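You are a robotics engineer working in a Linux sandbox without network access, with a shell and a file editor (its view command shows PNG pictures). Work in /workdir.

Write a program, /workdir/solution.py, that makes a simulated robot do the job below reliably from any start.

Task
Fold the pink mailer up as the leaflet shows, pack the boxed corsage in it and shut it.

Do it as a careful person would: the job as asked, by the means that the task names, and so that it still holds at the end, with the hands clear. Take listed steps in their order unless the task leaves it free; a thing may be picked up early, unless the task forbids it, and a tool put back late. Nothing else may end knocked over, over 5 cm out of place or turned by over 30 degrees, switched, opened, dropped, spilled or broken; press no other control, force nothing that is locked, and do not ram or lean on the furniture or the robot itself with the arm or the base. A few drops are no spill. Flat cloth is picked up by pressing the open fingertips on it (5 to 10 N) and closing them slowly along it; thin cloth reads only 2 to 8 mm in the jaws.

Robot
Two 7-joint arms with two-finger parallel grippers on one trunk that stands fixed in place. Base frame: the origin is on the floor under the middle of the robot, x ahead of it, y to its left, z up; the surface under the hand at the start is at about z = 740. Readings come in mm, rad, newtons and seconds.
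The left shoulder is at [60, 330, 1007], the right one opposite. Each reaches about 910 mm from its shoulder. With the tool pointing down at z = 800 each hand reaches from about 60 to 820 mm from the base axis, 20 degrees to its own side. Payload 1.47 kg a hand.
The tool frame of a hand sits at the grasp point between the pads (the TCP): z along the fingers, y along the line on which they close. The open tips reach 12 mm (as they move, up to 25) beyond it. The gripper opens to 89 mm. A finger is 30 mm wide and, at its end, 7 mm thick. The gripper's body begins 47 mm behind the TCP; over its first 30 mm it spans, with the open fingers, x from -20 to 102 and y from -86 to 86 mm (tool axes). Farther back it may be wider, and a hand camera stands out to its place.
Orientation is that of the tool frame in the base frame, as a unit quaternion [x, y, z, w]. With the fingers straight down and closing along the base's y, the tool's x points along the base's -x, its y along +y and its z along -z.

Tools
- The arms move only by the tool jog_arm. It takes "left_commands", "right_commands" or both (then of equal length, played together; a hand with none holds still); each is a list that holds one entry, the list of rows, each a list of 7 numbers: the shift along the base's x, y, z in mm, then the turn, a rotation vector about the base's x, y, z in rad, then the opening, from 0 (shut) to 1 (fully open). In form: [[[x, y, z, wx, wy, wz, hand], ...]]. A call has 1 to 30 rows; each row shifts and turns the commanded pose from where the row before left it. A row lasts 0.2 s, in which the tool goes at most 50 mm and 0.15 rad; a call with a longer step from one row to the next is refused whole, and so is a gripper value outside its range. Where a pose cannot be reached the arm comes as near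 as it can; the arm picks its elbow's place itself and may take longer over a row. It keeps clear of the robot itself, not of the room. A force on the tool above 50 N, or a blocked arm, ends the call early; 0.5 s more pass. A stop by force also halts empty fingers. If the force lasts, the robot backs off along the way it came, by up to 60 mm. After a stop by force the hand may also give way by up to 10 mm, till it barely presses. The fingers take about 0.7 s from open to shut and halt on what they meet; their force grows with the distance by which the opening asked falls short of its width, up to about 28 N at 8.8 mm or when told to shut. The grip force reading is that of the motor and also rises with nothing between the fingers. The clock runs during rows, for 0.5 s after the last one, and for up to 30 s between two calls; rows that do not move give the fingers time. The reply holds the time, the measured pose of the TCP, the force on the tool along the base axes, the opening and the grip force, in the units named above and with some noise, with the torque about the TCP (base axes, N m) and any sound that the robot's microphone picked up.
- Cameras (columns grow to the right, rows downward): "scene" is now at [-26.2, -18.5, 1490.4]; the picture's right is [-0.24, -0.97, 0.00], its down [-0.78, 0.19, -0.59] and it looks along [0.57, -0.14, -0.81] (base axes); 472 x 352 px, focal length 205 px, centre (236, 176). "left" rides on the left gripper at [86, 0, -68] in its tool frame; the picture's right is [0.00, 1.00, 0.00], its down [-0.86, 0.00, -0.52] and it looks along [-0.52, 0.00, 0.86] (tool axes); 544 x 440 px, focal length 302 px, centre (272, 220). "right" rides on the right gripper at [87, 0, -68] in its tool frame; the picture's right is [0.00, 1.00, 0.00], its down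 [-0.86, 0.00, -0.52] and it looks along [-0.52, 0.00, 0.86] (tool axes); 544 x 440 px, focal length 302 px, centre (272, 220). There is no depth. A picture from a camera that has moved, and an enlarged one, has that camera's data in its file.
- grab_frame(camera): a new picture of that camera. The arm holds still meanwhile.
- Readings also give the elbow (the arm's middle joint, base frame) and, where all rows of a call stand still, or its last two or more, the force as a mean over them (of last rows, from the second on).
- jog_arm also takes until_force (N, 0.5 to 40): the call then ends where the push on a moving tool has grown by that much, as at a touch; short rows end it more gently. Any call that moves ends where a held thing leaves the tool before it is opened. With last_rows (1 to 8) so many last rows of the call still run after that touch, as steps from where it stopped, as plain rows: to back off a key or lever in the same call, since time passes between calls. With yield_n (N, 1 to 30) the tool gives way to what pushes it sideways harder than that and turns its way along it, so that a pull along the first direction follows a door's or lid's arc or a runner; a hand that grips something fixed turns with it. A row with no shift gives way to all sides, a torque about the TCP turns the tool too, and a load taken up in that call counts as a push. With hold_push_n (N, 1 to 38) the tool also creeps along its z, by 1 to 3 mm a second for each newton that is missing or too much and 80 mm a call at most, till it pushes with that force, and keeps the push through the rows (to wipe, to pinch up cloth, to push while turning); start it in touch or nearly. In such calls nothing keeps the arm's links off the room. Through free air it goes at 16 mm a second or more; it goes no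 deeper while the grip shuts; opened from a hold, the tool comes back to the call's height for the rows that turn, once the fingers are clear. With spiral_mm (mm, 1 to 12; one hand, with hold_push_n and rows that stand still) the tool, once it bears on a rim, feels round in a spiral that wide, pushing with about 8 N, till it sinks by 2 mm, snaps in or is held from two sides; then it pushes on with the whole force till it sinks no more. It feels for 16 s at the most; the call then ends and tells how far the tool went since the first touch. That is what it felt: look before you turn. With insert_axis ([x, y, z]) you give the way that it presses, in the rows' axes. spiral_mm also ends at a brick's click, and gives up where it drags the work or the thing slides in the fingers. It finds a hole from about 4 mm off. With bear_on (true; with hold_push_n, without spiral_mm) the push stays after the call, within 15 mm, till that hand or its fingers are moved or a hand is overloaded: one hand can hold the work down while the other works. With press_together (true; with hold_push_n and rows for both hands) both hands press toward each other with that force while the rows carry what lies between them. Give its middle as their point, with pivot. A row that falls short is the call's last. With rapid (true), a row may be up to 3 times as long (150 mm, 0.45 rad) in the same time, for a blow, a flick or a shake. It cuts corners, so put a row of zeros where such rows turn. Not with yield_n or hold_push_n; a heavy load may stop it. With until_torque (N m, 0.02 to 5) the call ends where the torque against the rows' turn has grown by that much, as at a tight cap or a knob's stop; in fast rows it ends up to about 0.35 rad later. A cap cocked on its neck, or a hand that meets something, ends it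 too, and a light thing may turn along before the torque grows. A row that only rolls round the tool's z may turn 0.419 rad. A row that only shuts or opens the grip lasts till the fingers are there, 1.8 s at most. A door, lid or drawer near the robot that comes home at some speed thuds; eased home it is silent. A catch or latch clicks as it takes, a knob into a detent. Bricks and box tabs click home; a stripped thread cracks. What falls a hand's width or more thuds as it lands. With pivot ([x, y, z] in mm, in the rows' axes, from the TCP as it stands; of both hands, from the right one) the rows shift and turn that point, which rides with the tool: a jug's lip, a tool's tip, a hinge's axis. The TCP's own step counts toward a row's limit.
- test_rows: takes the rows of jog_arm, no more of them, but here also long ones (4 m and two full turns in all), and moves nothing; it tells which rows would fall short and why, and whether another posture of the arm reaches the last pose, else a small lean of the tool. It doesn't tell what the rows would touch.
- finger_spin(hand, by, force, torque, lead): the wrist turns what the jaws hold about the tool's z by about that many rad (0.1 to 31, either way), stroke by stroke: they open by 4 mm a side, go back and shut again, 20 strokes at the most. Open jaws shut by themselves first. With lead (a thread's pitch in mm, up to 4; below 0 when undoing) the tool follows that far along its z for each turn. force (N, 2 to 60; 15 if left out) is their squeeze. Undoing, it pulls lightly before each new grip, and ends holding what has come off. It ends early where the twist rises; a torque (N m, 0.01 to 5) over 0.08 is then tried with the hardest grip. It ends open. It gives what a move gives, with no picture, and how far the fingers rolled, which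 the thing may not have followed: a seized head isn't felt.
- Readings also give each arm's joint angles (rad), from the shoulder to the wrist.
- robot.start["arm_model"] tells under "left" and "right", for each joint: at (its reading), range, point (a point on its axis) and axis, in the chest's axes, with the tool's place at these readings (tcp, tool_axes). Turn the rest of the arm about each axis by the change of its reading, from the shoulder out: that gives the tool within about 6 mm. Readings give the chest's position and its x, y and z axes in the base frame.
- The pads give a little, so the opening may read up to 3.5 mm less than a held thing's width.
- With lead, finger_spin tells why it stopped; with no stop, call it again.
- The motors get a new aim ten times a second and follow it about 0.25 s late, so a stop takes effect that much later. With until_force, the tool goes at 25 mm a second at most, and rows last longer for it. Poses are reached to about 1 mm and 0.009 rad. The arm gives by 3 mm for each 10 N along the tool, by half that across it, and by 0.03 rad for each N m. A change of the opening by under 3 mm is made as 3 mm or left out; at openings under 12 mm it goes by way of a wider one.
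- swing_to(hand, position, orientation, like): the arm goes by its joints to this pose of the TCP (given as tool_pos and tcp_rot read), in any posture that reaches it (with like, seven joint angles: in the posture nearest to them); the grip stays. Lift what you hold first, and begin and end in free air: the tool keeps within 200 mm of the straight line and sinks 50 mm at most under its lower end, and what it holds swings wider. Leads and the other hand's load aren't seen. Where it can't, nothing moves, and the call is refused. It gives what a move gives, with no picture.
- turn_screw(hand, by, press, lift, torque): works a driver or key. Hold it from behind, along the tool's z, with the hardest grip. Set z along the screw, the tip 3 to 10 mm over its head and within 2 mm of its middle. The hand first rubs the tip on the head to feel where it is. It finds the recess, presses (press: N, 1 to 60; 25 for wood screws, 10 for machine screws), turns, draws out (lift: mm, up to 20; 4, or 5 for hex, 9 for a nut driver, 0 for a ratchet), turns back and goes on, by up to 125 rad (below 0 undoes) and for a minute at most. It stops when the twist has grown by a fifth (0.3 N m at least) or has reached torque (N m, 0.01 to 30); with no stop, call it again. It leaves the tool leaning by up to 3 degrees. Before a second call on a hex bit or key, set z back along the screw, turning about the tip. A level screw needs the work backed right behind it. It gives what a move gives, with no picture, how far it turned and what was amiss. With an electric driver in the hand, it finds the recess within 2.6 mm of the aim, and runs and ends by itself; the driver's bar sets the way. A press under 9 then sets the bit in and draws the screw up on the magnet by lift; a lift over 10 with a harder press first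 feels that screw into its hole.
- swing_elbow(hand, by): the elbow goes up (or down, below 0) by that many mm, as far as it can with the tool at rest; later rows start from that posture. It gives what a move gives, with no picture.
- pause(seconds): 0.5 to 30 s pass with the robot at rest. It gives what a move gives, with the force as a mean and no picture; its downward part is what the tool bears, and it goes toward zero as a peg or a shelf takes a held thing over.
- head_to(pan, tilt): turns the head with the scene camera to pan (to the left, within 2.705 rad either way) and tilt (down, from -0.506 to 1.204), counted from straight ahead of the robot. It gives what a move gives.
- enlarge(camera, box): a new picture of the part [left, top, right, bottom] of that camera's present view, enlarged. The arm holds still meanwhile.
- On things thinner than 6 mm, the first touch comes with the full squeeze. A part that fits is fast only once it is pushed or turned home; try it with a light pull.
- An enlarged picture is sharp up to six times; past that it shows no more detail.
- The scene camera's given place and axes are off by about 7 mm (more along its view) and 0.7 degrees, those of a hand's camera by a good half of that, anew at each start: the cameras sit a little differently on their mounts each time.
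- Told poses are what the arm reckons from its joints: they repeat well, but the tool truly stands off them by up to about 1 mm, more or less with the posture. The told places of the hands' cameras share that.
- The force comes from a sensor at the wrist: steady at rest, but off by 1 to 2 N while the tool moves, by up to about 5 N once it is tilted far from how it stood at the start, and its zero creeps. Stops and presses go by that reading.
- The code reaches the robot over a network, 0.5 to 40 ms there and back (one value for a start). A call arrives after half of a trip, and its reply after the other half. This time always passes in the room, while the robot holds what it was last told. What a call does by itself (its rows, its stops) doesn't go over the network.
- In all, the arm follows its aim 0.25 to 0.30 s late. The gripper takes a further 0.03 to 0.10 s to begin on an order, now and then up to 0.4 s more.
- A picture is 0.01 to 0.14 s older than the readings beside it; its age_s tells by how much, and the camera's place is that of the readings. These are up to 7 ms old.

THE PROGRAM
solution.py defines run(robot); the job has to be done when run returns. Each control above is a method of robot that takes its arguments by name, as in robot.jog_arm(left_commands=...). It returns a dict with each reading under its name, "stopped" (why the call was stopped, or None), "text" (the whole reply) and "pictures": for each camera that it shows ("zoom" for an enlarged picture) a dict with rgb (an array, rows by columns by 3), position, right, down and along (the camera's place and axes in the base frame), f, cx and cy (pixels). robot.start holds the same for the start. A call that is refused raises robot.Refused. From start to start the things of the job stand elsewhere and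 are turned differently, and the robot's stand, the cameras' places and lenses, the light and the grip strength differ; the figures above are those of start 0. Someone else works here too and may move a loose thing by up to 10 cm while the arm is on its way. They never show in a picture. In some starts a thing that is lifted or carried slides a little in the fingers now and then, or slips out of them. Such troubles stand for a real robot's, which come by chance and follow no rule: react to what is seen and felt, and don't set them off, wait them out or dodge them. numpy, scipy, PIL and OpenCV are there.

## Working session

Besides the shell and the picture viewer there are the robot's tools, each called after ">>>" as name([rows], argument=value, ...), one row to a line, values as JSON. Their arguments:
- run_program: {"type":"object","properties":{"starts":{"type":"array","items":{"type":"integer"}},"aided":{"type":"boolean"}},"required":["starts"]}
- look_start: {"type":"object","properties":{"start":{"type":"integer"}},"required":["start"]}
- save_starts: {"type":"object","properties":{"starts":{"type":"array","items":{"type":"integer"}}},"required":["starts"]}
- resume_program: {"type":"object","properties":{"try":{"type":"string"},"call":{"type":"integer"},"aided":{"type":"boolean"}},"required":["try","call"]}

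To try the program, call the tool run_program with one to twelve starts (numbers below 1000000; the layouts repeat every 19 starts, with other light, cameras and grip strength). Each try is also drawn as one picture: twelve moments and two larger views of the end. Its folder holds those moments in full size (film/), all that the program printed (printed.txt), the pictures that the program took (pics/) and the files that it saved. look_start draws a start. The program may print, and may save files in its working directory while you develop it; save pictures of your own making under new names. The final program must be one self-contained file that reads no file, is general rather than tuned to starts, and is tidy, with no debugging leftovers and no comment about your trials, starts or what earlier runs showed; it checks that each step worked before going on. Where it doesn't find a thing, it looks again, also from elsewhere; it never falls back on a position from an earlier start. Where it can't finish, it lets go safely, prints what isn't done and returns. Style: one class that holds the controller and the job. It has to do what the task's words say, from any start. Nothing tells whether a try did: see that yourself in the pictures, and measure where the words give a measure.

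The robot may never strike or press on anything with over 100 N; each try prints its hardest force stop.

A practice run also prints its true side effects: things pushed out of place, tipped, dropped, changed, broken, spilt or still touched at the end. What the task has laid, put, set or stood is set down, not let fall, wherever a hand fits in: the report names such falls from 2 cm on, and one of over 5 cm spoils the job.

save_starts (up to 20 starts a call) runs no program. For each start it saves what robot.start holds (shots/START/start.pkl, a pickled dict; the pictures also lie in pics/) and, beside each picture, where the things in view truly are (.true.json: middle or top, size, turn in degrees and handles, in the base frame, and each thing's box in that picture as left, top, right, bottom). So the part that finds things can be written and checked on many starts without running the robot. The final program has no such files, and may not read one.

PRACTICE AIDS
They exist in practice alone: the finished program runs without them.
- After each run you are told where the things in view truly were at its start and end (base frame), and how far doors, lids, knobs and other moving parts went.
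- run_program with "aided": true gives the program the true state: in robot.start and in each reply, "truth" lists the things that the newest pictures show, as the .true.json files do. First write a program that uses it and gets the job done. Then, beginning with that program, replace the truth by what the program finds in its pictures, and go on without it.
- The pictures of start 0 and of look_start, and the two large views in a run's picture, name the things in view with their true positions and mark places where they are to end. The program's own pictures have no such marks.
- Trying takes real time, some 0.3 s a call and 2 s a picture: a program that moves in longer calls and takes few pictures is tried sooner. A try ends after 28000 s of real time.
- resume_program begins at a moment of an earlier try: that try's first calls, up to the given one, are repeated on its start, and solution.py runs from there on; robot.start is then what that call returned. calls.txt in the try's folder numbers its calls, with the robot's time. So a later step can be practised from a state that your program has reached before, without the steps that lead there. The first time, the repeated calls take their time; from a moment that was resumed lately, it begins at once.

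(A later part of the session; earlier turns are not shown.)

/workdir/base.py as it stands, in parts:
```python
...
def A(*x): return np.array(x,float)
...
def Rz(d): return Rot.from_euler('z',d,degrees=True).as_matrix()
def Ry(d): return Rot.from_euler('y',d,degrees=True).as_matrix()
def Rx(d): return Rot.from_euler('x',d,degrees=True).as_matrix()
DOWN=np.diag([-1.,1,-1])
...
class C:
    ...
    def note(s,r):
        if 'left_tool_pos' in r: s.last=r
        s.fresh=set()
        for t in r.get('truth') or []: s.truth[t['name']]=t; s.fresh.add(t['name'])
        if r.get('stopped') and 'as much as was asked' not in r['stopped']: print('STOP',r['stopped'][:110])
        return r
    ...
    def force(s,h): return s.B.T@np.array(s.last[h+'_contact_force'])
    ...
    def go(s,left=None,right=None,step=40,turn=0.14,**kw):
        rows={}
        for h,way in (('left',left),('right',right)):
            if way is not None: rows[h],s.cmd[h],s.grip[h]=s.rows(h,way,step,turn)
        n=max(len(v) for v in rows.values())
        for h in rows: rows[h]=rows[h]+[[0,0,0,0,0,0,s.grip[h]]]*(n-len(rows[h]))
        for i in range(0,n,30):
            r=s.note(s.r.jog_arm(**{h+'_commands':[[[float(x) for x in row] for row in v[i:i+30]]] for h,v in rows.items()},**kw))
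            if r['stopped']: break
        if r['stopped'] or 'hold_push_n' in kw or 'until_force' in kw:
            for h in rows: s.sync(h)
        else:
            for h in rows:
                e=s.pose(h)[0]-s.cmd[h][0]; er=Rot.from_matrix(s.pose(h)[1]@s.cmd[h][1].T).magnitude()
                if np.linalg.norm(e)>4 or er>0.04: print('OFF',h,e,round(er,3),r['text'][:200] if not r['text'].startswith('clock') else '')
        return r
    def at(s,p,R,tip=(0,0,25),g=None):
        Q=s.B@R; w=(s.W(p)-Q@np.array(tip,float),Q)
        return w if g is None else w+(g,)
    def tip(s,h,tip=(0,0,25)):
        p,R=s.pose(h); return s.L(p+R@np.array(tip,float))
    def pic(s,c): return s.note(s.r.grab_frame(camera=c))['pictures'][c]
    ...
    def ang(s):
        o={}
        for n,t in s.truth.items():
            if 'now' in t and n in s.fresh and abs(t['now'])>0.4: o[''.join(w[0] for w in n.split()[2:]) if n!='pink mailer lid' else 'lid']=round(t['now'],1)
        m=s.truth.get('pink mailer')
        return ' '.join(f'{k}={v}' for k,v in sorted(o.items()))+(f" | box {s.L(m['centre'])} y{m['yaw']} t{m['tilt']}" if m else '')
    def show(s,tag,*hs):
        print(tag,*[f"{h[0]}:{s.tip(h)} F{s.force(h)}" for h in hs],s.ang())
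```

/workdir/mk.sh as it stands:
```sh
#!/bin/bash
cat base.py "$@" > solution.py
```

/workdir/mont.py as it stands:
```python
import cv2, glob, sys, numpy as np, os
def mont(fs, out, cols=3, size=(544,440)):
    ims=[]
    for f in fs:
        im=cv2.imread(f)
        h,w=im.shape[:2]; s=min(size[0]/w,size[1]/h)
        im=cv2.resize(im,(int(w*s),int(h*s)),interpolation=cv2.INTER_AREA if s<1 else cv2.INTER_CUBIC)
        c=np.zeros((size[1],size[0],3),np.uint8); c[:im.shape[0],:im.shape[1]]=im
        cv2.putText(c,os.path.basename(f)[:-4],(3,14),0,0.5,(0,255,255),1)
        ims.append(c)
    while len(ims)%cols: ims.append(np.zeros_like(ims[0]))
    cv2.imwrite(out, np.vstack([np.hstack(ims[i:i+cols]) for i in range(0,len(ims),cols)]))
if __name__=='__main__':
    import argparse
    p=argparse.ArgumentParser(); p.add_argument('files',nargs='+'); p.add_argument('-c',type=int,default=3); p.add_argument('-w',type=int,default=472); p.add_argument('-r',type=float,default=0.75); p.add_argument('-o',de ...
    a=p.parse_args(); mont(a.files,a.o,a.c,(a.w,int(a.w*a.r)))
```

```bash
cd /workdir && d=$(ls -d runs/* | tail -1); head -20 $d/printed.txt | grep -v chest; python3 mont.py -c 3 $(ls $d/pics/*right.png | tail -3)
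```

```text
table r:[-135.7  -30.2   -1. ] F[-0.1  0.2  0. ]  | box [ 0.3 -0.3  1. ] y-88.0 t0
hold l:[35.1 39.6  3.9] F[-0.7  0.8  2.7]  | box [ 0.3 -0.3  1. ] y-88.0 t0
hold l:[35.3 39.3  3. ] F[-2.5  2.1  9.9]  | box [ 0.3 -0.3  1. ] y-88.0 t0
up r:[-135.   -30.3    2.6] F[ 0.2 -0.2  0. ] l:[35.4 39.3  3. ] F[-3.2  2.6 10.5]  | box [ 0.3 -0.3  1. ] y-88.0 t0
up r:[-132.9  -29.7    0.8] F[ 0.2 -0.   0.1] l:[35.4 39.2  3. ] F[-3.1  2.6 10.5]  | box [ 0.3 -0.3  1. ] y-88.0 t0
edge r:[-131.1  -30.1    0.7] F[-0.1  0.1  0. ] l:[35.5 39.2  3. ] F[-3.1  2.4 10.5]  | box [ 0.3 -0.3  1. ] y-88.0 t0
edge r:[-130.4  -30.1    0.7] F[-0.1  0.1  0. ] l:[35.5 39.2  3. ] F[-3.   2.2 10.3]  | box [ 0.3 -0.3  1. ] y-88.0 t0
edge r:[-129.6  -30.4    0.7] F[0.1 0.1 0. ] l:[35.6 39.1  3. ] F[-2.9  2.2 10.3]  | box [ 0.3 -0.3  1. ] y-88.0 t0
edge r:[-129.   -30.5    0.7] F[-1.3  0.2  0. ] l:[35.9 39.   3. ] F[-2.2  1.7  9.7]  | box [ 1.3 -0.4  1. ] y-87.0 t0
th2 r:[-128.3  -30.9    2. ] F[-2.  -0.1  0. ] l:[36.2 38.8  3.1] F[-1.6  1.5  9.4]  | box [ 1.3 -0.4  1. ] y-87.0 t0
th4 r:[-127.7  -30.6    4.5] F[ 0.1 -0.  -0.2] l:[36.2 38.8  3.1] F[-1.5  1.5  9.3]  | box [ 1.3 -0.4  1. ] y-87.0 t0
th8 r:[-126.9  -30.7    8. ] F[0.1 0.1 0. ] l:[36.2 38.8  3.1] F[-1.5  1.5  9.5]  | box [ 1.3 -0.4  1. ] y-87.0 t0
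th12 r:[-126.1  -30.3   12.4] F[ 0.1  0.1 -0.2] l:[36.3 38.8  3.1] F[-1.4  1.4  9.4]  | box [ 1.3 -0.4  1. ] y-87.0 t0
th16 r:[-125.8  -30.5   16.1] F[ 0.2 -0.   0. ] l:[36.3 38.8  3.1] F[-1.3  1.6  9.5]  | box [ 1.3 -0.4  1. ] y-87.0 t0
th20 r:[-124.3  -30.    20.4] F[ 0.3 -0.  -0.1] l:[36.3 38.8  3.1] F[-1.2  1.5  9.4]  | box [ 1.3 -0.4  1. ] y-87.0 t0
th25 r:[-122.2  -30.4   25.1] F[ 0.2 -0.   0.1] l:[36.3 38.8  3.1] F[-1.3  1.5  9.3]  | box [ 1.3 -0.4  1. ] y-87.0 t0
th30 r:[-120.4  -30.7   29.2] F[ 0.1 -0.  -0.2] l:[36.3 38.7  3.1] F[-1.3  1.5  9.4]  | box [ 1.3 -0.4  1. ] y-87.0 t0
th40 r:[-113.8  -31.3   37.9] F[ 0.1 -0.  -0.1] l:[36.3 38.7  3.1] F[-1.2  1.4  9.4]  | box [ 1.3 -0.4  1. ] y-87.0 t0
th50 r:[-107.4  -30.5   45.2] F[0.  0.1 0. ] l:[36.4 38.7  3.1] F[-1.2  1.3  9.3]  | box [ 1.3 -0.4  1. ] y-87.0 t0
th60 r:[-98.5 -30.2  51.4] F[0.2 0.1 0.3] l:[36.4 38.7  3.1] F[-1.2  1.3  9.4]  | box [ 1.3 -0.4  1. ] y-87.0 t0
```

View /workdir/pics/z.png

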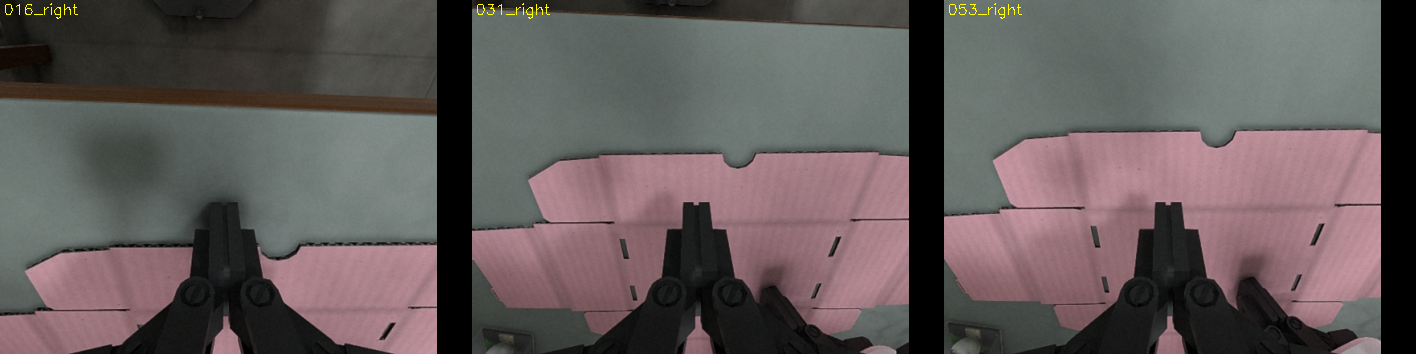

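```bash
cd /workdir && cat > e3.py <<'EOF'
def run(robot):
    c=C(robot)
    RL=Ry(25)@Rz(0)@DOWN
    RL=Ry(20)@Rz(180)@DOWN
    c.go(left=[c.at((35,100,150),Rz(90)@DOWN,g=1),c.at((40,0,60),RL,g=1)],right=[c.at((-135,-130,200),Rz(-90)@DOWN,g=1)])
    T=(0,0,12)
    c.go(left=[c.at((40,0,12),RL,T)])
    c.go(left=[c.at((40,0,0),RL,T)]*2,step=3); c.show('hold','left'); 
    c.go(left=[c.at((40,0,-2),RL,T)]*2,step=3); c.show('hold','left'); 
    for phi,pre in [(5,1),(5,2),(12,2)]:
        R=Ry(-phi)@Rz(-90)@DOWN
        print(R)
        sg=-np.sign(R[0,1]); P=(0,sg*44.5,12)
        def S(tag): print(tag,c.tip('right',P),c.force('right'),c.force('left'),c.ang())
        z0=7*np.sin(np.radians(phi))
        c.go(right=[c.at((-125,-30,40),R,P)])
        c.go(right=[c.at((-125,-30,5),R,P)])
        c.go(right=[c.at((-125,-30,-4),R,P)],step=1,until_force=2); S('table')
        z=c.tip('right',P)[2]
        c.go(right=[c.at((-122,-30,z),R,P)]*2); S('slide')
        c.go(right=[c.at((-105,-30,z),R,P)],step=0.7,until_force=4); S('edge')
        p0=c.tip('right',P); p0[0]+=pre; p0[2]=z
        c.go(right=[c.at(p0,R,P)],step=0.7); S('pre')
        for ths in ([1,2,3,4],[6,8,10],[13,16,20],[25,30]):
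            way=[]
            for th in ths:
                r=58; t=np.radians(th)
                way.append(c.at(p0+A(r-r*np.cos(t),0,r*np.sin(t)),R,P))
            c.go(right=way); S(f'th{th}')
        c.pic('right')
        if c.truth['pink mailer front wall']['now']>10: break
EOF
./mk.sh e3.py
```

```text
(no output)
```

>>> run_program(starts=[4], aided=true)

```text
start 4: the program ran to its end; ended at 59 s after 37 calls; force stops 0; side effects: mailer is still touched; mailer back is still touched; picture: runs/007_start4/film.png
truly, at the start (base frame, mm): pink mailer middle [467.0, 86.0, 741.0], turned -88.0 degrees; boxed corsage middle [622.0, -156.0, 757.0], turned -15.0 degrees; pink mailer inside top [471.0, 87.0, 743.0], turned -88.0 degrees; pink mailer left front ear middle [377.0, 197.0, 741.0], turned to -0.0 degrees (shut 90.0, open 0.0); pink mailer right inner wall middle [475.0, -102.0, 741.0], turned to 0.0 degrees (shut 90.0, open 0.0); pink mailer left wall top middle [460.0, 242.0, 741.0], turned to 0.0 degrees (shut 90.0, open 0.0); pink mailer left outer wall middle [461.0, 209.0, 741.0], turned to -0.0 degrees (shut 90.0, open 0.0); pink mailer right wall top middle [473.0, -69.0, 741.0], turned to 0.0 degrees (shut 90.0, open 0.0); pink mailer left inner wall middle [459.0, 274.0, 741.0], turned to 0.0 degrees (shut 90.0, open 0.0); pink mailer right outer wall middle [472.0, -37.0, 741.0], turned to -0.0 degrees (shut 90.0, open 0.0); pink mailer right front ear middle [387.0, -32.0, 741.0], turned to -0.0 degrees (shut 90.0, open 0.0); pink mailer left back ear middle [546.0, 205.0, 741.0], turned to 0.0 degrees (shut 90.0, open 0.0); pink mailer front wall middle [381.0, 83.0, 741.0], turned to 0.0 degrees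 (shut 90.0, open 0.0); pink mailer right back ear middle [556.0, -25.0, 741.0], turned to 0.0 degrees (shut 90.0, open 0.0); pink mailer back wall middle [553.0, 90.0, 741.0], turned to -0.0 degrees (shut 90.0, open 0.0); pink mailer left lid wing middle [633.0, 197.0, 741.0], turned to 0.0 degrees (shut 90.0, open 0.0)
truly, at the end (base frame, mm): pink mailer middle [469.0, 86.0, 742.0], turned -87.0 degrees; boxed corsage middle [622.0, -156.0, 757.0], turned -15.0 degrees; pink mailer inside top [473.0, 86.0, 743.0], turned -87.0 degrees; pink mailer back wall middle [555.0, 89.0, 741.0], turned to 0.1 degrees (shut 90.0, open 0.0); pink mailer right front ear middle [389.0, -33.0, 742.0], turned to -0.0 degrees (shut 90.0, open 0.0); pink mailer front wall middle [383.0, 82.0, 742.0], turned to -0.0 degrees (shut 90.0, open 0.0); pink mailer right outer wall middle [474.0, -37.0, 742.0], turned to 0.0 degrees (shut 90.0, open 0.0); pink mailer right back ear middle [559.0, -25.0, 742.0], turned to 0.0 degrees (shut 90.0, open 0.0); pink mailer left back ear middle [548.0, 204.0, 742.0], turned to 0.0 degrees (shut 90.0, open 0.0); pink mailer lid middle [639.0, 93.0, 742.0], turned to -0.0 degrees (shut 90.0, open 0.0); pink mailer left outer wall middle [463.0, 208.0, 742.0], turned to 0.2 degrees (shut 90.0, open 0.0); pink mailer right wall top middle [476.0, -70.0, 742.0], turned to -0.0 degrees (shut 90.0, open 0.0); pink mailer right inner wall middle [477.0, -102.0, 742.0], turned to -0.0 degrees (shut 90.0, open 0.0); pink mailer right lid wing middle [645.0, -10.0, 742.0], turned to -0.0 degrees (shut 90.0, open 0.0); pink mailer left lid wing middle [635.0, 197.0, 742.0], turned to -0.0 degrees (shut 90.0, open 0.0); pink mailer left wall top middle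 [462.0, 241.0, 742.0], turned to -0.0 degrees (shut 90.0, open 0.0)
truly, parts that move: pink mailer left front ear turns from 90 (shut) to 0 (open) degrees: -0 at the start, -0 to -0 on the way, -0 at the end; pink mailer right inner wall turns from 90 (shut) to 0 (open) degrees: 0 at the start, 0 to 0 on the way, -0 at the end; pink mailer left wall top turns from 90 (shut) to 0 (open) degrees: 0 at the start, 0 to 0 on the way, -0 at the end; pink mailer left outer wall turns from 90 (shut) to 0 (open) degrees: -0 at the start, -0 to 0.2 on the way, 0.2 at the end; pink mailer right wall top turns from 90 (shut) to 0 (open) degrees: 0 at the start, 0 to 0 on the way, -0 at the end; pink mailer left inner wall turns from 90 (shut) to 0 (open) degrees: 0 at the start, 0 to 0 on the way, 0 at the end; pink mailer right outer wall turns from 90 (shut) to 0 (open) degrees: -0 at the start, -0 to -0 on the way, 0 at the end; pink mailer right front ear turns from 90 (shut) to 0 (open) degrees: -0 at the start, -0 to -0 on the way, -0 at the end
3 -0.4  2. ] y-87.0 t0
th4 [-135.   -83.4  107. ] [-0.1 -0.1 -0.2] [-2.   1.  16.1]  | box [ 2.3 -0.4  2. ] y-87.0 t0
th10 [-134.3  -83.7  113.1] [ 0.2  0.2 -0.3] [-1.9  0.9 16. ]  | box [ 2.3 -0.4  2. ] y-87.0 t0
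th20 [-131.7  -83.3  123.1] [0.3 0.1 0.1] [-2.   0.9 16.1]  | box [ 2.3 -0.4  2. ] y-87.0 t0
OFF right [-3.4  0.3 -8.2] 0.001 
th30 [-131.   -83.5  124.3] [ 0.   0.  -0.2] [-1.9  0.9 16. ]  | box [ 2.3 -0.4  2. ] y-87.0 t0
[[-0.   1.   0.1]
 [ 1.   0.   0. ]
 [-0.   0.1 -1. ]]
OFF right [ -4.  -53.7  84.5] 0.001 
OFF right [ -3.5 -53.4  84.8] 0.003 
table [-131.1  -83.9   81.2] [ 0.3 -0.   0.1] [-1.4  0.9 15.7]  | box [ 2.3 -0.4  2. ] y-87.0 t0
OFF right [ -6.6 -50.1  -0.8] 0.002 
slide [-130.7  -79.8   80.4] [ 0.4 -0.1 -0.1] [-1.5  1.  15.7]  | box [ 2.3 -0.4  2. ] y-87.0 t0
edge [-112.8  -80.8   80.7] [0.  0.2 0. ] [-1.1  0.9 15.3]  | box [ 2.3 -0.4  2. ] y-87.0 t0
pre [-110.8  -81.    80.7] [ 0.2 -0.   0. ] [-1.3  1.  15.5]  | box [ 2.3 -0.4  2. ] y-87.0 t0
th4 [-110.8  -81.3   85.8] [ 0.3 -0.   0.2] [-1.3  1.  15.5]  | box [ 2.3 -0.4  2. ] y-87.0 t0
th10 [-110.   -81.    91.6] [0.  0.2 0.2] [-1.   0.9 15.3]  | box [ 2.3 -0.4  2. ] y-87.0 t0
OFF right [-2.8 -0.3 -9.7] 0.001 
th20 [-110.1  -81.    91.4] [ 0.1 -0.  -0.1] [-1.   0.7 15.4]  | box [ 2.3 -0.4  2. ] y-87.0 t0
OFF right [ -7.1  -0.4 -18.9] 0.001 
th30 [-110.1  -81.    91.4] [ 0.2 -0.1  0.1] [-1.   0.8 15.3]  | box [ 2.3 -0.4  2. ] y-87.0 t0
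[[-0.   1.   0.2]
 [ 1.   0.   0. ]
 [-0.   0.2 -1. ]]
OFF right [ 19.4 -50.2  46.2] 0.123 
OFF right [ 19.3 -50.4  46.2] 0.123 
table [-110.4  -81.5   48.1] [ 0.1  0.1 -0.2] [-0.9  0.8 15.2]  | box [ 2.3 -0.4  2. ] y-87.0 t0
OFF right [ 10.2 -31.4  -4.2] 0.078 
slide [-114.7  -61.4   47.2] [0.  0.4 0.2] [ 0.3  0.4 14.1]  | box [ 2.3 -0.4  2. ] y-87.0 t0
edge [-109.2  -62.1   47.7] [ 0.1 -0.  -0.1] [ 0.2  0.9 14.4]  | box [ 2.3 -0.4  2. ] y-87.0 t0
pre [-108.2  -61.3   47.6] [0.1 0.1 0.1] [ 0.4  0.8 14.1]  | box [ 2.3 -0.4  2. ] y-87.0 t0
OFF right [-0.9  1.  -5. ] 0.012 
th4 [-108.2  -61.3   47.6] [0.1 0.4 0.1] [ 0.3  0.7 14.4]  | box [ 2.3 -0.4  2. ] y-87.0 t0
OFF right [ -1.7   0.9 -11.1] 0.012 
th10 [-108.2  -61.3   47.6] [0.2 0.2 0. ] [ 0.2  0.6 14.3]  | box [ 2.3 -0.4  2. ] y-87.0 t0
OFF right [ -4.3   0.8 -20.8] 0.012 
th20 [-108.2  -61.3   47.6] [0.1 0.1 0. ] [ 0.2  0.7 14.3]  | box [ 2.3 -0.4  2. ] y-87.0 t0
OFF right [ -8.5   0.6 -30. ] 0.012 
th30 [-108.2  -61.3   47.6] [ 0.3  0.3 -0.1] [ 0.2  0.6 14.3]  | box [ 2.3 -0.4  2. ] y-87.0 t0
```

```bash
cd /workdir && d=$(ls -d runs/* | tail -1); head -5 $d/printed.txt | grep -v chest; python3 mont.py -c 3 $(ls $d/pics/*right.png | tail -2) $d/film/11*
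```

```text
OFF left [ 2.2 -1.2  7.4] 0.007 
hold l:[37.9 -1.3 -4.9] F[-5.5  1.6 15.1]  | box [ 1.3 -0.4  2. ] y-87.0 t0
OFF left [ 2.3 -1.2  9.3] 0.009 
hold l:[38.1 -1.3 -5. ] F[-7.6  2.7 20. ]  | box [ 1.3 -0.4  2. ] y-87.0 t0
[[-0.   1.   0.1]
```

View /workdir/pics/z.png

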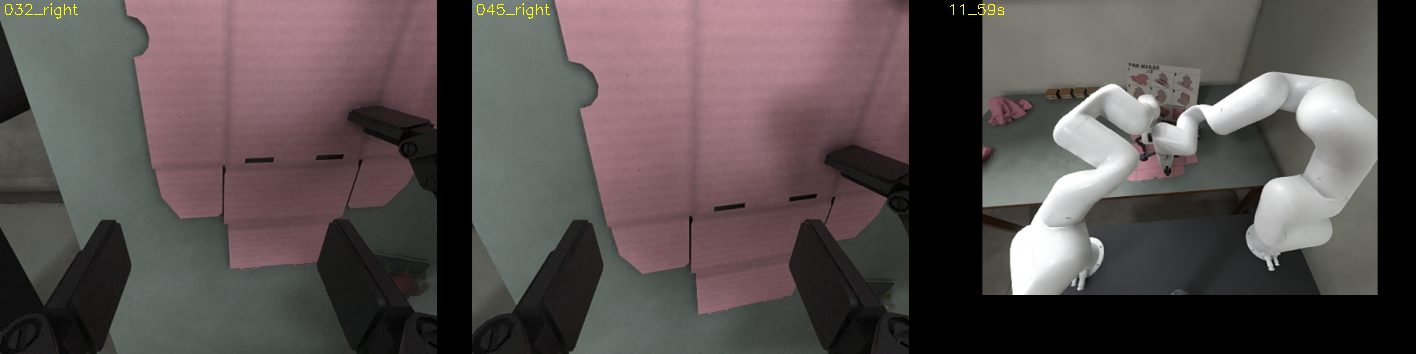

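```bash
cd /workdir
python3 - <<'EOF'
s=open('base.py').read()
s=s.replace("POSES=","import builtins\n_log=open('log.txt','w')\ndef print(*a): builtins.print(*a,file=_log,flush=True)\nPOSES=",1)
s=s.replace("r['text'][:200] if not r['text'].startswith('clock') else ''","[l[:220] for l in r['text'].split('\\n') if l.split(':')[0] not in r or l.startswith('note')]")
open('base.py','w').write(s)
EOF
cat > v.sh <<'EOF'
#!/bin/bash
# v.sh [n pictures] [cols] [width] : log + montage of newest run
d=$(ls -d runs/* | tail -1); cat $d/log.txt 2>/dev/null
n=${1:-3}; [ $n -gt 0 ] && python3 mont.py -c ${2:-3} -w ${3:-472} $(ls $d/pics/*.png | grep -v /000_ | tail -$n)
true
EOF
chmod +x v.sh
cat > e3.py <<'EOF'
def run(robot):
    c=C(robot)
    RL=Rx(-35)@Rz(0)@DOWN
    c.go(left=[c.at((35,40,60),RL,g=0)],right=[c.at((-135,-130,200),Rz(-90)@DOWN,g=1)])
    c.go(left=[c.at((35,40,10),RL)])
    c.go(left=[c.at((35,40,-5),RL)]*2,step=3); c.show('hold','left'); 
    for phi,pre in [(5,2),(5,4),(12,4)]:
        R=Ry(-phi)@Rz(-90)@DOWN
        sg=-np.sign(R[0,1]); P=(0,sg*44.5,12)
        def S(tag): print(tag,c.tip('right',P),c.force('right'),c.force('left'),c.ang())
        z0=7*np.sin(np.radians(phi))
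        c.go(right=[c.at((-125,-40,40),R,P)])
        c.go(right=[c.at((-125,-40,5),R,P)])
        c.go(right=[c.at((-125,-40,-4),R,P)],step=1,until_force=2); S('table')
        z=c.tip('right',P)[2]
        c.go(right=[c.at((-122,-40,z),R,P)]*2); S('slide')
        c.go(right=[c.at((-105,-40,z),R,P)],step=0.7,until_force=3); S('edge')
        p0=c.tip('right',P); p0[0]+=pre; p0[2]=z
        c.go(right=[c.at(p0,R,P)],step=0.7); S('pre')
        for ths in ([1,2,3,4],[6,8,10],[13,16,20],[25,30]):
            way=[]
            for th in ths:
                r=58; t=np.radians(th)
                way.append(c.at(p0+A(r-r*np.cos(t),0,r*np.sin(t)),R,P))
            c.go(right=way); S(f'th{th}')
        c.pic('right')
        if c.truth['pink mailer front wall']['now']>10: break
EOF
./mk.sh e3.py
```

```text
(no output)
```

>>> run_program(starts=[4], aided=true)

```text
start 4: the program ran to its end; ended at 48 s after 36 calls; force stops 0; side effects: mailer is still touched; picture: runs/008_start4/film.png
truly, at the start (base frame, mm): pink mailer middle [467.0, 86.0, 741.0], turned -88.0 degrees; boxed corsage middle [622.0, -156.0, 757.0], turned -15.0 degrees; pink mailer inside top [471.0, 87.0, 743.0], turned -88.0 degrees; pink mailer left front ear middle [377.0, 197.0, 741.0], turned to -0.0 degrees (shut 90.0, open 0.0); pink mailer right inner wall middle [475.0, -102.0, 741.0], turned to 0.0 degrees (shut 90.0, open 0.0); pink mailer left wall top middle [460.0, 242.0, 741.0], turned to 0.0 degrees (shut 90.0, open 0.0); pink mailer left outer wall middle [461.0, 209.0, 741.0], turned to -0.0 degrees (shut 90.0, open 0.0); pink mailer right wall top middle [473.0, -69.0, 741.0], turned to 0.0 degrees (shut 90.0, open 0.0); pink mailer left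 inner wall middle [459.0, 274.0, 741.0], turned to 0.0 degrees (shut 90.0, open 0.0); pink mailer right outer wall middle [472.0, -37.0, 741.0], turned to -0.0 degrees (shut 90.0, open 0.0); pink mailer right front ear middle [387.0, -32.0, 741.0], turned to -0.0 degrees (shut 90.0, open 0.0); pink mailer left back ear middle [546.0, 205.0, 741.0], turned to 0.0 degrees (shut 90.0, open 0.0); pink mailer front wall middle [381.0, 83.0, 741.0], turned to 0.0 degrees (shut 90.0, open 0.0); pink mailer right back ear middle [556.0, -25.0, 741.0], turned to 0.0 degrees (shut 90.0, open 0.0); pink mailer back wall middle [553.0, 90.0, 741.0], turned to -0.0 degrees (shut 90.0, open 0.0); pink mailer left lid wing middle [633.0, 197.0, 741.0], turned to 0.0 degrees (shut 90.0, open 0.0)
truly, at the end (base frame, mm): pink mailer middle [481.0, 87.0, 742.0], turned -87.0 degrees; boxed corsage middle [622.0, -156.0, 757.0], turned -15.0 degrees; pink mailer inside top [485.0, 87.0, 743.0], turned -87.0 degrees; pink mailer front wall middle [396.0, 82.0, 742.0], turned to 0.7 degrees (shut 90.0, open 0.0); pink mailer left outer wall middle [475.0, 209.0, 742.0], turned to 0.0 degrees (shut 90.0, open 0.0); pink mailer back wall middle [567.0, 91.0, 742.0], turned to -0.0 degrees (shut 90.0, open 0.0); pink mailer left back ear middle [560.0, 206.0, 742.0], turned to 0.0 degrees (shut 90.0, open 0.0); pink mailer right front ear middle [403.0, -33.0, 742.0], turned to 0.0 degrees (shut 90.0, open 0.0); pink mailer left wall top middle [473.0, 242.0, 742.0], turned to -0.0 degrees (shut 90.0, open 0.0); pink mailer right outer wall middle [488.0, -36.0, 742.0], turned to 0.0 degrees (shut 90.0, open 0.0); pink mailer left front ear middle [390.0, 197.0, 742.0], turned to 0.0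 degrees (shut 90.0, open 0.0); pink mailer left inner wall middle [471.0, 274.0, 742.0], turned to -0.0 degrees (shut 90.0, open 0.0); pink mailer right wall top middle [490.0, -69.0, 742.0], turned to -0.0 degrees (shut 90.0, open 0.0); pink mailer left lid wing middle [647.0, 199.0, 742.0], turned to 0.0 degrees (shut 90.0, open 0.0); pink mailer lid middle [651.0, 96.0, 742.0], turned to 0.0 degrees (shut 90.0, open 0.0); pink mailer right inner wall middle [491.0, -101.0, 742.0], turned to -0.0 degrees (shut 90.0, open 0.0)
truly, parts that move: pink mailer left front ear turns from 90 (shut) to 0 (open) degrees: -0 at the start, -0 to -0 on the way, 0 at the end; pink mailer right inner wall turns from 90 (shut) to 0 (open) degrees: 0 at the start, 0 to 0 on the way, -0 at the end; pink mailer left wall top turns from 90 (shut) to 0 (open) degrees: 0 at the start, 0 to 0 on the way, -0 at the end; pink mailer left outer wall turns from 90 (shut) to 0 (open) degrees: -0 at the start, -0 to -0 on the way, 0 at the end; pink mailer right wall top turns from 90 (shut) to 0 (open) degrees: 0 at the start, 0 to 0 on the way, -0 at the end; pink mailer left inner wall turns from 90 (shut) to 0 (open) degrees: 0 at the start, 0 to 0 on the way, -0 at the end; pink mailer right outer wall turns from 90 (shut) to 0 (open) degrees: -0 at the start, -0 to -0 on the way, 0 at the end; pink mailer right front ear turns from 90 (shut) to 0 (open) degrees: -0 at the start, -0 to -0 on the way, 0 at the end
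```

```bash
cd /workdir && ./v.sh 3
```

```text
OFF left [ 0.8 -0.1  8.5] 0.006 []
hold l:[35.9 39.8  3.6] F[-5.6  4.3 19.8]  | box [ 0.3 -0.3  1. ] y-88.0 t0
table [-125.6  -40.6    0.2] [0.  0.2 0. ] [-0.8  1.1  3.7]  | box [ 0.3 -0.3  1. ] y-88.0 t0
slide [-121.2  -40.6    0.2] [-0.1  0.  -0.1] [-0.6  1.1  3.5]  | box [ 0.3 -0.3  1. ] y-88.0 t0
edge [-119.1  -40.9    0.3] [0.  0.  0.2] [0.1 0.1 0.9]  | box [ 0.3 -0.3  1. ] y-88.0 t0
pre [-116.8  -40.6    0.1] [0.2 0.1 0. ] [ 0.2 -0.   0.9]  | box [ 0.3 -0.3  1. ] y-88.0 t0
th4 [-116.7  -40.3    3.7] [-0.1  0.   0.1] [ 0.2 -0.1  0.9]  | box [ 0.3 -0.3  1. ] y-88.0 t0
th10 [-115.7  -40.6   10.6] [0.  0.3 0. ] [ 0.3 -0.1  0.8]  | box [ 0.3 -0.3  1. ] y-88.0 t0
th20 [-113.3  -40.6   19.9] [ 0.   0.2 -0.4] [ 0.2 -0.2  0.8]  | box [ 0.3 -0.3  1. ] y-88.0 t0
th30 [-109.   -41.    29.5] [ 0.2  0.1 -0.1] [0.6 0.1 0.8]  | box [ 0.3 -0.3  1. ] y-88.0 t0
table [-125.   -39.8    0.1] [0.1 0.1 0. ] [ 0.1 -0.   0.1]  | box [ 0.3 -0.3  1. ] y-88.0 t0
slide [-122.   -40.1    0.2] [0.2 0.1 0.1] [0.  0.2 0.1]  | box [ 0.3 -0.3  1. ] y-88.0 t0
edge [-114.1  -40.     0.2] [0.1 0.4 0.1] [0.2 0.2 0. ]  | box [ 1.3 -0.4  2. ] y-87.0 t0
pre [-110.3  -39.7    0.6] [ 0.   0.  -0.2] [0.4 0.2 0.1]  | box [4.3 0.5 2. ] y-87.0 t0
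th4 [-110.2  -39.6    4.4] [ 0.2  0.1 -0.2] [0.  0.  0.2]  | box [4.3 0.5 1. ] y-87.0 t0
th10 [-109.2  -39.6   10.3] [0.2 0.3 0.1] [0.  0.1 0.2]  | box [4.3 0.5 1. ] y-87.0 t0
th20 [-106.2  -40.    20.5] [ 0.2  0.1 -0.1] [0.1 0.2 0. ]  | box [4.3 0.5 1. ] y-87.0 t0
th30 [-103.   -39.9   29.1] [0.1 0.2 0.1] [0.  0.2 0.1]  | box [4.3 0.5 1. ] y-87.0 t0
table [-125.6  -40.5    0.6] [0.4 0.4 0.7] [-0.1 -0.4  0.2]  | box [4.3 0.5 1. ] y-87.0 t0
slide [-121.9  -39.2    0.8] [0.4 0.1 0.9] [-0.  -0.2  0.2]  | box [4.3 0.5 1. ] y-87.0 t0
edge [-104.9  -40.1    0.9] [-1.1 -0.3  0. ] [ 0.3 -0.1  0.1]  | box [9.3 0.3 1. ] y-87.0 t0
pre [-100.6  -40.5    0.9] [-2.6  0.1  1.9] [ 0.2 -0.1  0. ]  | box [13.3  0.1  1. ] y-87.0 t0
th4 [-99.5 -40.3   4.3] [ 0.2 -0.  -0.1] [0.1 0.2 0.1] fw=0.7 | box [14.3  0.1  2. ] y-87.0 t0
th10 [-99.6 -40.1   9.9] [ 0.   0.  -0.1] [0.  0.1 0. ] fw=0.7 | box [14.3  0.1  2. ] y-87.0 t0
th20 [-96.8 -40.6  20.4] [0.4 0.1 0. ] [0.1 0.1 0.2] fw=0.7 | box [14.3  0.1  2. ] y-87.0 t0
th30 [-92.9 -40.5  29. ] [ 0.1  0.1 -0.1] [-0.  -0.1  0. ] fw=0.7 | box [14.3  0.1  2. ] y-87.0 t0
```

```bash
cd /workdir
cat > e3.py <<'EOF'
def run(robot):
    c=C(robot)
    RL=Rx(-35)@Rz(0)@DOWN
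    c.go(left=[c.at((35,40,60),RL,g=0)],right=[c.at((-135,-130,200),Rz(-90)@DOWN,g=1)])
    c.go(left=[c.at((35,40,10),RL)])
    c.go(left=[c.cmd['left']]*10,hold_push_n=25,bear_on=True,insert_axis=[0,0,-1]); c.show('hold','left'); 
    for phi,pre in [(5,2),(5,4),(12,4)]:
        R=Ry(-phi)@Rz(-90)@DOWN
        sg=-np.sign(R[0,1]); P=(0,sg*44.5,12)
        def S(tag): print(tag,c.tip('right',P),c.force('right'),c.force('left'),c.ang())
        z0=7*np.sin(np.radians(phi))
        c.go(right=[c.at((-125,-40,40),R,P)])
        c.go(right=[c.at((-125,-40,5),R,P)])
        c.go(right=[c.at((-125,-40,-4),R,P)],step=1,until_force=2); S('table')
        z=c.tip('right',P)[2]
        c.go(right=[c.at((-122,-40,z),R,P)]*2); S('slide')
        c.go(right=[c.at((-105,-40,z),R,P)],step=0.7,until_force=4); S('edge')
        p0=c.tip('right',P); p0[0]+=pre; p0[2]=z
        c.go(right=[c.at(p0,R,P)],step=0.7); S('pre')
        for ths in ([1,2,3,4],[6,8,10],[13,16,20],[25,30]):
            way=[]
            for th in ths:
                r=58; t=np.radians(th)
                way.append(c.at(p0+A(r-r*np.cos(t),0,r*np.sin(t)),R,P))
            c.go(right=way); S(f'th{th}')
        c.pic('right')
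        if c.truth['pink mailer front wall']['now']>10: break
EOF
./mk.sh e3.py
```

```text
(no output)
```

>>> run_program(starts=[4], aided=true)

```text
start 4: the program ran to its end; ended at 45 s after 36 calls; force stops 0; side effects: mailer is still touched; picture: runs/009_start4/film.png
truly, at the start (base frame, mm): pink mailer middle [467.0, 86.0, 741.0], turned -88.0 degrees; boxed corsage middle [622.0, -156.0, 757.0], turned -15.0 degrees; pink mailer inside top [471.0, 87.0, 743.0], turned -88.0 degrees; pink mailer left front ear middle [377.0, 197.0, 741.0], turned to -0.0 degrees (shut 90.0, open 0.0); pink mailer right inner wall middle [475.0, -102.0, 741.0], turned to 0.0 degrees (shut 90.0, open 0.0); pink mailer left wall top middle [460.0, 242.0, 741.0], turned to 0.0 degrees (shut 90.0, open 0.0); pink mailer left outer wall middle [461.0, 209.0, 741.0], turned to -0.0 degrees (shut 90.0, open 0.0); pink mailer right wall top middle [473.0, -69.0, 741.0], turned to 0.0 degrees (shut 90.0, open 0.0); pink mailer left inner wall middle [459.0, 274.0, 741.0], turned to 0.0 degrees (shut 90.0, open 0.0); pink mailer right outer wall middle [472.0, -37.0, 741.0], turned to -0.0 degrees (shut 90.0, open 0.0); pink mailer right front ear middle [387.0, -32.0, 741.0], turned to -0.0 degrees (shut 90.0, open 0.0); pink mailer left back ear middle [546.0, 205.0, 741.0], turned to 0.0 degrees (shut 90.0, open 0.0); pink mailer front wall middle [381.0, 83.0, 741.0], turned to 0.0 degrees (shut 90.0, open 0.0); pink mailer right back ear middle [556.0, -25.0, 741.0], turned to 0.0 degrees (shut 90.0, open 0.0); pink mailer back wall middle [553.0, 90.0, 741.0], turned to -0.0 degrees (shut 90.0, open 0.0); pink mailer left lid wing middle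 [633.0, 197.0, 741.0], turned to 0.0 degrees (shut 90.0, open 0.0)
truly, at the end (base frame, mm): pink mailer middle [469.0, 85.0, 741.0], turned -87.0 degrees; boxed corsage middle [622.0, -156.0, 757.0], turned -15.0 degrees; pink mailer inside top [473.0, 86.0, 743.0], turned -87.0 degrees; pink mailer front wall middle [383.0, 82.0, 742.0], turned to 0.7 degrees (shut 90.0, open 0.0); pink mailer back wall middle [555.0, 89.0, 741.0], turned to 0.0 degrees (shut 90.0, open 0.0); pink mailer left outer wall middle [463.0, 208.0, 742.0], turned to 0.0 degrees (shut 90.0, open 0.0); pink mailer left back ear middle [548.0, 204.0, 742.0], turned to 0.0 degrees (shut 90.0, open 0.0); pink mailer right front ear middle [389.0, -33.0, 742.0], turned to -0.0 degrees (shut 90.0, open 0.0); pink mailer left wall top middle [462.0, 241.0, 742.0], turned to -0.0 degrees (shut 90.0, open 0.0); pink mailer right outer wall middle [474.0, -37.0, 742.0], turned to 0.0 degrees (shut 90.0, open 0.0); pink mailer left front ear middle [379.0, 197.0, 742.0], turned to 0.0 degrees (shut 90.0, open 0.0); pink mailer left inner wall middle [460.0, 273.0, 742.0], turned to -0.0 degrees (shut 90.0, open 0.0); pink mailer right wall top middle [475.0, -70.0, 742.0], turned to -0.0 degrees (shut 90.0, open 0.0); pink mailer left lid wing middle [635.0, 197.0, 741.0], turned to 0.0 degrees (shut 90.0, open 0.0); pink mailer lid middle [639.0, 93.0, 742.0], turned to -0.0 degrees (shut 90.0, open 0.0); pink mailer right inner wall middle [477.0, -102.0, 742.0], turned to -0.0 degrees (shut 90.0, open 0.0)
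truly, parts that move: pink mailer left front ear turns from 90 (shut) to 0 (open) degrees: -0 at the start, -0 to -0 on the way, 0 at the end; pink mailer right inner wall turns from 90 (shut) to 0 (open) degrees: 0 at the start, 0 to 0 on the way, -0 at the end; pink mailer left wall top turns from 90 (shut) to 0 (open) degrees: 0 at the start, 0 to 0 on the way, -0 at the end; pink mailer left outer wall turns from 90 (shut) to 0 (open) degrees: -0 at the start, -0 to -0 on the way, 0 at the end; pink mailer right wall top turns from 90 (shut) to 0 (open) degrees: 0 at the start, 0 to 0 on the way, -0 at the end; pink mailer left inner wall turns from 90 (shut) to 0 (open) degrees: 0 at the start, 0 to 0 on the way, -0 at the end; pink mailer right outer wall turns from 90 (shut) to 0 (open) degrees: -0 at the start, -0 to -0 on the way, 0 at the end; pink mailer right front ear turns from 90 (shut) to 0 (open) degrees: -0 at the start, -0 to -0 on the way, -0 at the end
```

```bash
cd /workdir && ./v.sh 3
```

```text
hold l:[34.8 38.9  3.6] F[-6.4  4.3 24.2]  | box [ 0.3 -0.3  1. ] y-88.0 t0
table [-125.7  -40.6    0.3] [ 0.2  0.1 -0.1] [-5.9  4.  23.8]  | box [ 0.3 -0.3  1. ] y-88.0 t0
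slide [-121.8  -40.4    0.4] [-0.2 -0.2  0.8] [-5.8  4.1 23.7]  | box [ 0.3 -0.3  1. ] y-88.0 t0
edge [-114.5  -40.9    0.3] [0.1 0.1 0.1] [-5.6  3.7 23.6]  | box [ 0.3 -0.3  1. ] y-88.0 t0
pre [-113.9  -40.9    0.5] [-2.9 -0.2  0.4] [-5.4  3.5 23.4]  | box [ 0.3 -0.3  1. ] y-88.0 t0
th4 [-113.4  -41.2    3. ] [-2.8 -0.9 -1. ] [-7.1  4.9 26.2] fw=2.5 | box [ 1.3 -0.4  1. ] y-87.0 t0
th10 [-111.6  -40.7   10.3] [0.2 0.2 0.2] [-6.8  4.4 25.9] fw=0.8 | box [ 1.3 -0.4  1. ] y-87.0 t0
th20 [-108.7  -41.6   19.9] [0.1 0.1 0. ] [-6.7  4.3 25.9] fw=0.8 | box [ 1.3 -0.4  1. ] y-87.0 t0
th30 [-104.2  -40.7   29. ] [ 0.2 -0.   0.1] [-6.6  4.2 25.9] fw=0.8 | box [ 1.3 -0.4  1. ] y-87.0 t0
table [-124.7  -39.6    0.1] [ 0.3  0.2 -0.1] [-6.3  4.  25.6] fw=0.8 | box [ 1.3 -0.4  1. ] y-87.0 t0
slide [-121.8  -40.2    0.4] [0.  0.2 0. ] [-6.2  3.9 25.5] fw=0.8 | box [ 1.3 -0.4  1. ] y-87.0 t0
edge [-119.4  -39.6    0.2] [0.1 0.2 0. ] [-5.9  3.7 25.4] fw=0.8 | box [ 1.3 -0.4  1. ] y-87.0 t0
pre [-115.4  -40.5    0.5] [ 0.3 -0.  -0.3] [-5.8  3.8 25.4] fw=0.7 | box [ 1.3 -0.4  1. ] y-87.0 t0
th4 [-115.   -40.4    4.4] [ 0.4 -0.  -0.2] [-5.8  3.7 25.4] fw=0.7 | box [ 1.3 -0.4  1. ] y-87.0 t0
th10 [-114.1  -39.9   10.6] [ 0.1  0.3 -0.2] [-5.8  3.5 25.2] fw=0.7 | box [ 1.3 -0.4  1. ] y-87.0 t0
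th20 [-111.5  -40.6   19.9] [0.3 0.2 0. ] [-5.6  3.3 25.4] fw=0.7 | box [ 1.3 -0.4  1. ] y-87.0 t0
th30 [-107.5  -40.3   29.2] [ 0.6  0.2 -0.3] [-5.8  3.5 25.6] fw=0.7 | box [ 1.3 -0.4  1. ] y-87.0 t0
table [-125.2  -41.     0.8] [0.1 0.1 0. ] [-5.2  3.2 25. ] fw=0.7 | box [ 1.3 -0.4  1. ] y-87.0 t0
slide [-122.   -39.3    1.1] [ 0.4 -0.   0.2] [-5.3  3.2 25. ] fw=0.7 | box [ 1.3 -0.4  1. ] y-87.0 t0
edge [-120.   -39.9    1.1] [ 0.1  0.1 -0.1] [-5.  3. 25.] fw=0.7 | box [ 1.3 -0.4  1. ] y-87.0 t0
pre [-116.5  -39.6    0.9] [-1.   0.2  1.9] [-5.   2.9 24.9] fw=0.7 | box [ 1.3 -0.4  1. ] y-87.0 t0
th4 [-115.1  -40.1    4.4] [ 0.3 -0.  -0.1] [-4.8  2.8 24.8] fw=0.7 | box [ 1.3 -0.4  1. ] y-87.0 t0
th10 [-115.2  -39.4   10.3] [ 0.3 -0.   0. ] [-4.7  2.8 24.6] fw=0.7 | box [ 2.3 -0.4  1. ] y-87.0 t0
th20 [-112.   -39.4   20.1] [ 0.3 -0.1 -0.2] [-4.7  2.8 24.7] fw=0.7 | box [ 2.2 -1.4  1. ] y-87.0 t0
th30 [-108.2  -39.8   30. ] [ 0.2 -0.2 -0.2] [-4.6  2.9 24.7] fw=0.7 | box [ 2.2 -1.4  1. ] y-87.0 t0
```

```bash
cd /workdir && cat > e3.py <<'EOF'
def run(robot):
    c=C(robot)
    RL=Rx(-35)@Rz(0)@DOWN
    c.go(left=[c.at((35,40,60),RL,g=0)],right=[c.at((-135,-130,200),Rz(-90)@DOWN,g=1)])
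    c.go(left=[c.at((35,40,10),RL)])
    c.go(left=[c.cmd['left']]*10,hold_push_n=25,bear_on=True,insert_axis=[0,0,-1]); c.show('hold','left'); 
    for phi,pre in [(5,4),(5,7),(10,7)]:
        R=Ry(-phi)@Rz(-90)@DOWN
        sg=-np.sign(R[0,1]); P=(0,sg*44.5,12)
        def S(tag): print(tag,c.tip('right',P),c.force('right'),c.force('left'),c.ang())
        c.go(right=[c.at((-125,-40,40),R,P)])
        c.go(right=[c.at((-125,-40,5),R,P)])
        c.go(right=[c.at((-125,-40,-4),R,P)],step=1,until_force=2); S('table')
        z=c.tip('right',P)[2]
        p0=A(-115+pre,-40,z-0.3)
        c.go(right=[c.at(p0,R,P)],step=2); S('pre')
        for ths in ([2,4,6,8,10],[13,16,20],[25,30]):
            way=[]
            for th in ths:
                r=58; t=np.radians(th)
                way.append(c.at(p0+A(r-r*np.cos(t),0,r*np.sin(t)),R,P))
            c.go(right=way); S(f'th{th}')
        c.pic('right')
        if c.truth['pink mailer front wall']['now']>10: break
    else: return
    def pt(th,r=48):
        t=np.radians(th); return A(-56.5-r*np.cos(t)-1.5*np.sin(t),-40,1.5+r*np.sin(t)-1.5*np.cos(t))
    c.go(right=[c.at(A(-118,-40,8),R,P)],step=3); S('under')
    last=15
    for th in [30,45,60,75,90,105,120]:
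        c.go(right=[c.at(pt(t),R,P) for t in range(last,th+1,5)]+[c.at(pt(th),R,P)]*2,step=5); S(f'th{th}')
        last=max(th-60,10)
        c.go(right=[c.at(pt(t),R,P) for t in range(th,last-1,-5)],step=5); S(f'   back')
    c.pic('right')
    for i in range(3):
        c.note(robot.pause(seconds=10)); c.show('wait')
EOF
./mk.sh e3.py
```

```text
(no output)
```

>>> run_program(starts=[4], aided=true)

```text
start 4: the program ran to its end; ended at 35 s after 27 calls; force stops 0; side effects: mailer is still touched; picture: runs/010_start4/film.png
truly, at the start (base frame, mm): pink mailer middle [467.0, 86.0, 741.0], turned -88.0 degrees; boxed corsage middle [622.0, -156.0, 757.0], turned -15.0 degrees; pink mailer inside top [471.0, 87.0, 743.0], turned -88.0 degrees; pink mailer left front ear middle [377.0, 197.0, 741.0], turned to -0.0 degrees (shut 90.0, open 0.0); pink mailer right inner wall middle [475.0, -102.0, 741.0], turned to 0.0 degrees (shut 90.0, open 0.0); pink mailer left wall top middle [460.0, 242.0, 741.0], turned to 0.0 degrees (shut 90.0, open 0.0); pink mailer left outer wall middle [461.0, 209.0, 741.0], turned to -0.0 degrees (shut 90.0, open 0.0); pink mailer right wall top middle [473.0, -69.0, 741.0], turned to 0.0 degrees (shut 90.0, open 0.0); pink mailer left inner wall middle [459.0, 274.0, 741.0], turned to 0.0 degrees (shut 90.0, open 0.0); pink mailer right outer wall middle [472.0, -37.0, 741.0], turned to -0.0 degrees (shut 90.0, open 0.0); pink mailer right front ear middle [387.0, -32.0, 741.0], turned to -0.0 degrees (shut 90.0, open 0.0); pink mailer left back ear middle [546.0, 205.0, 741.0], turned to 0.0 degrees (shut 90.0, open 0.0); pink mailer front wall middle [381.0, 83.0, 741.0], turned to 0.0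 degrees (shut 90.0, open 0.0); pink mailer right back ear middle [556.0, -25.0, 741.0], turned to 0.0 degrees (shut 90.0, open 0.0); pink mailer back wall middle [553.0, 90.0, 741.0], turned to -0.0 degrees (shut 90.0, open 0.0); pink mailer left lid wing middle [633.0, 197.0, 741.0], turned to 0.0 degrees (shut 90.0, open 0.0)
truly, at the end (base frame, mm): pink mailer middle [470.0, 85.0, 741.0], turned -86.0 degrees; boxed corsage middle [622.0, -156.0, 757.0], turned -15.0 degrees; pink mailer inside top [474.0, 85.0, 743.0], turned -86.0 degrees; pink mailer front wall middle [385.0, 80.0, 742.0], turned to 0.3 degrees (shut 90.0, open 0.0); pink mailer back wall middle [556.0, 90.0, 741.0], turned to 0.0 degrees (shut 90.0, open 0.0); pink mailer left outer wall middle [463.0, 208.0, 742.0], turned to 0.0 degrees (shut 90.0, open 0.0); pink mailer left back ear middle [548.0, 205.0, 742.0], turned to 0.0 degrees (shut 90.0, open 0.0); pink mailer right front ear middle [393.0, -35.0, 742.0], turned to -0.0 degrees (shut 90.0, open 0.0); pink mailer left wall top middle [461.0, 240.0, 742.0], turned to -0.0 degrees (shut 90.0, open 0.0); pink mailer right outer wall middle [478.0, -38.0, 742.0], turned to 0.1 degrees (shut 90.0, open 0.0); pink mailer left front ear middle [379.0, 194.0, 742.0], turned to 0.0 degrees (shut 90.0, open 0.0); pink mailer left inner wall middle [459.0, 273.0, 742.0], turned to -0.0 degrees (shut 90.0, open 0.0); pink mailer right wall top middle [480.0, -71.0, 742.0], turned to -0.0 degrees (shut 90.0, open 0.0); pink mailer left lid wing middle [635.0, 199.0, 742.0], turned to 0.0 degrees (shut 90.0, open 0.0); pink mailer lid middle [641.0, 96.0, 742.0], turned to -0.0 degrees (shut 90.0, open 0.0); pink mailer right inner wall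 middle [482.0, -103.0, 742.0], turned to -0.0 degrees (shut 90.0, open 0.0)
truly, parts that move: pink mailer left front ear turns from 90 (shut) to 0 (open) degrees: -0 at the start, -0 to -0 on the way, 0 at the end; pink mailer right inner wall turns from 90 (shut) to 0 (open) degrees: 0 at the start, 0 to 0 on the way, -0 at the end; pink mailer left wall top turns from 90 (shut) to 0 (open) degrees: 0 at the start, 0 to 0 on the way, -0 at the end; pink mailer left outer wall turns from 90 (shut) to 0 (open) degrees: -0 at the start, -0 to -0 on the way, 0 at the end; pink mailer right wall top turns from 90 (shut) to 0 (open) degrees: 0 at the start, 0 to 0 on the way, -0 at the end; pink mailer left inner wall turns from 90 (shut) to 0 (open) degrees: 0 at the start, 0 to 0 on the way, -0 at the end; pink mailer right outer wall turns from 90 (shut) to 0 (open) degrees: -0 at the start, -0 to 0.1 on the way, 0.1 at the end; pink mailer right front ear turns from 90 (shut) to 0 (open) degrees: -0 at the start, -0 to -0 on the way, -0 at the end
```

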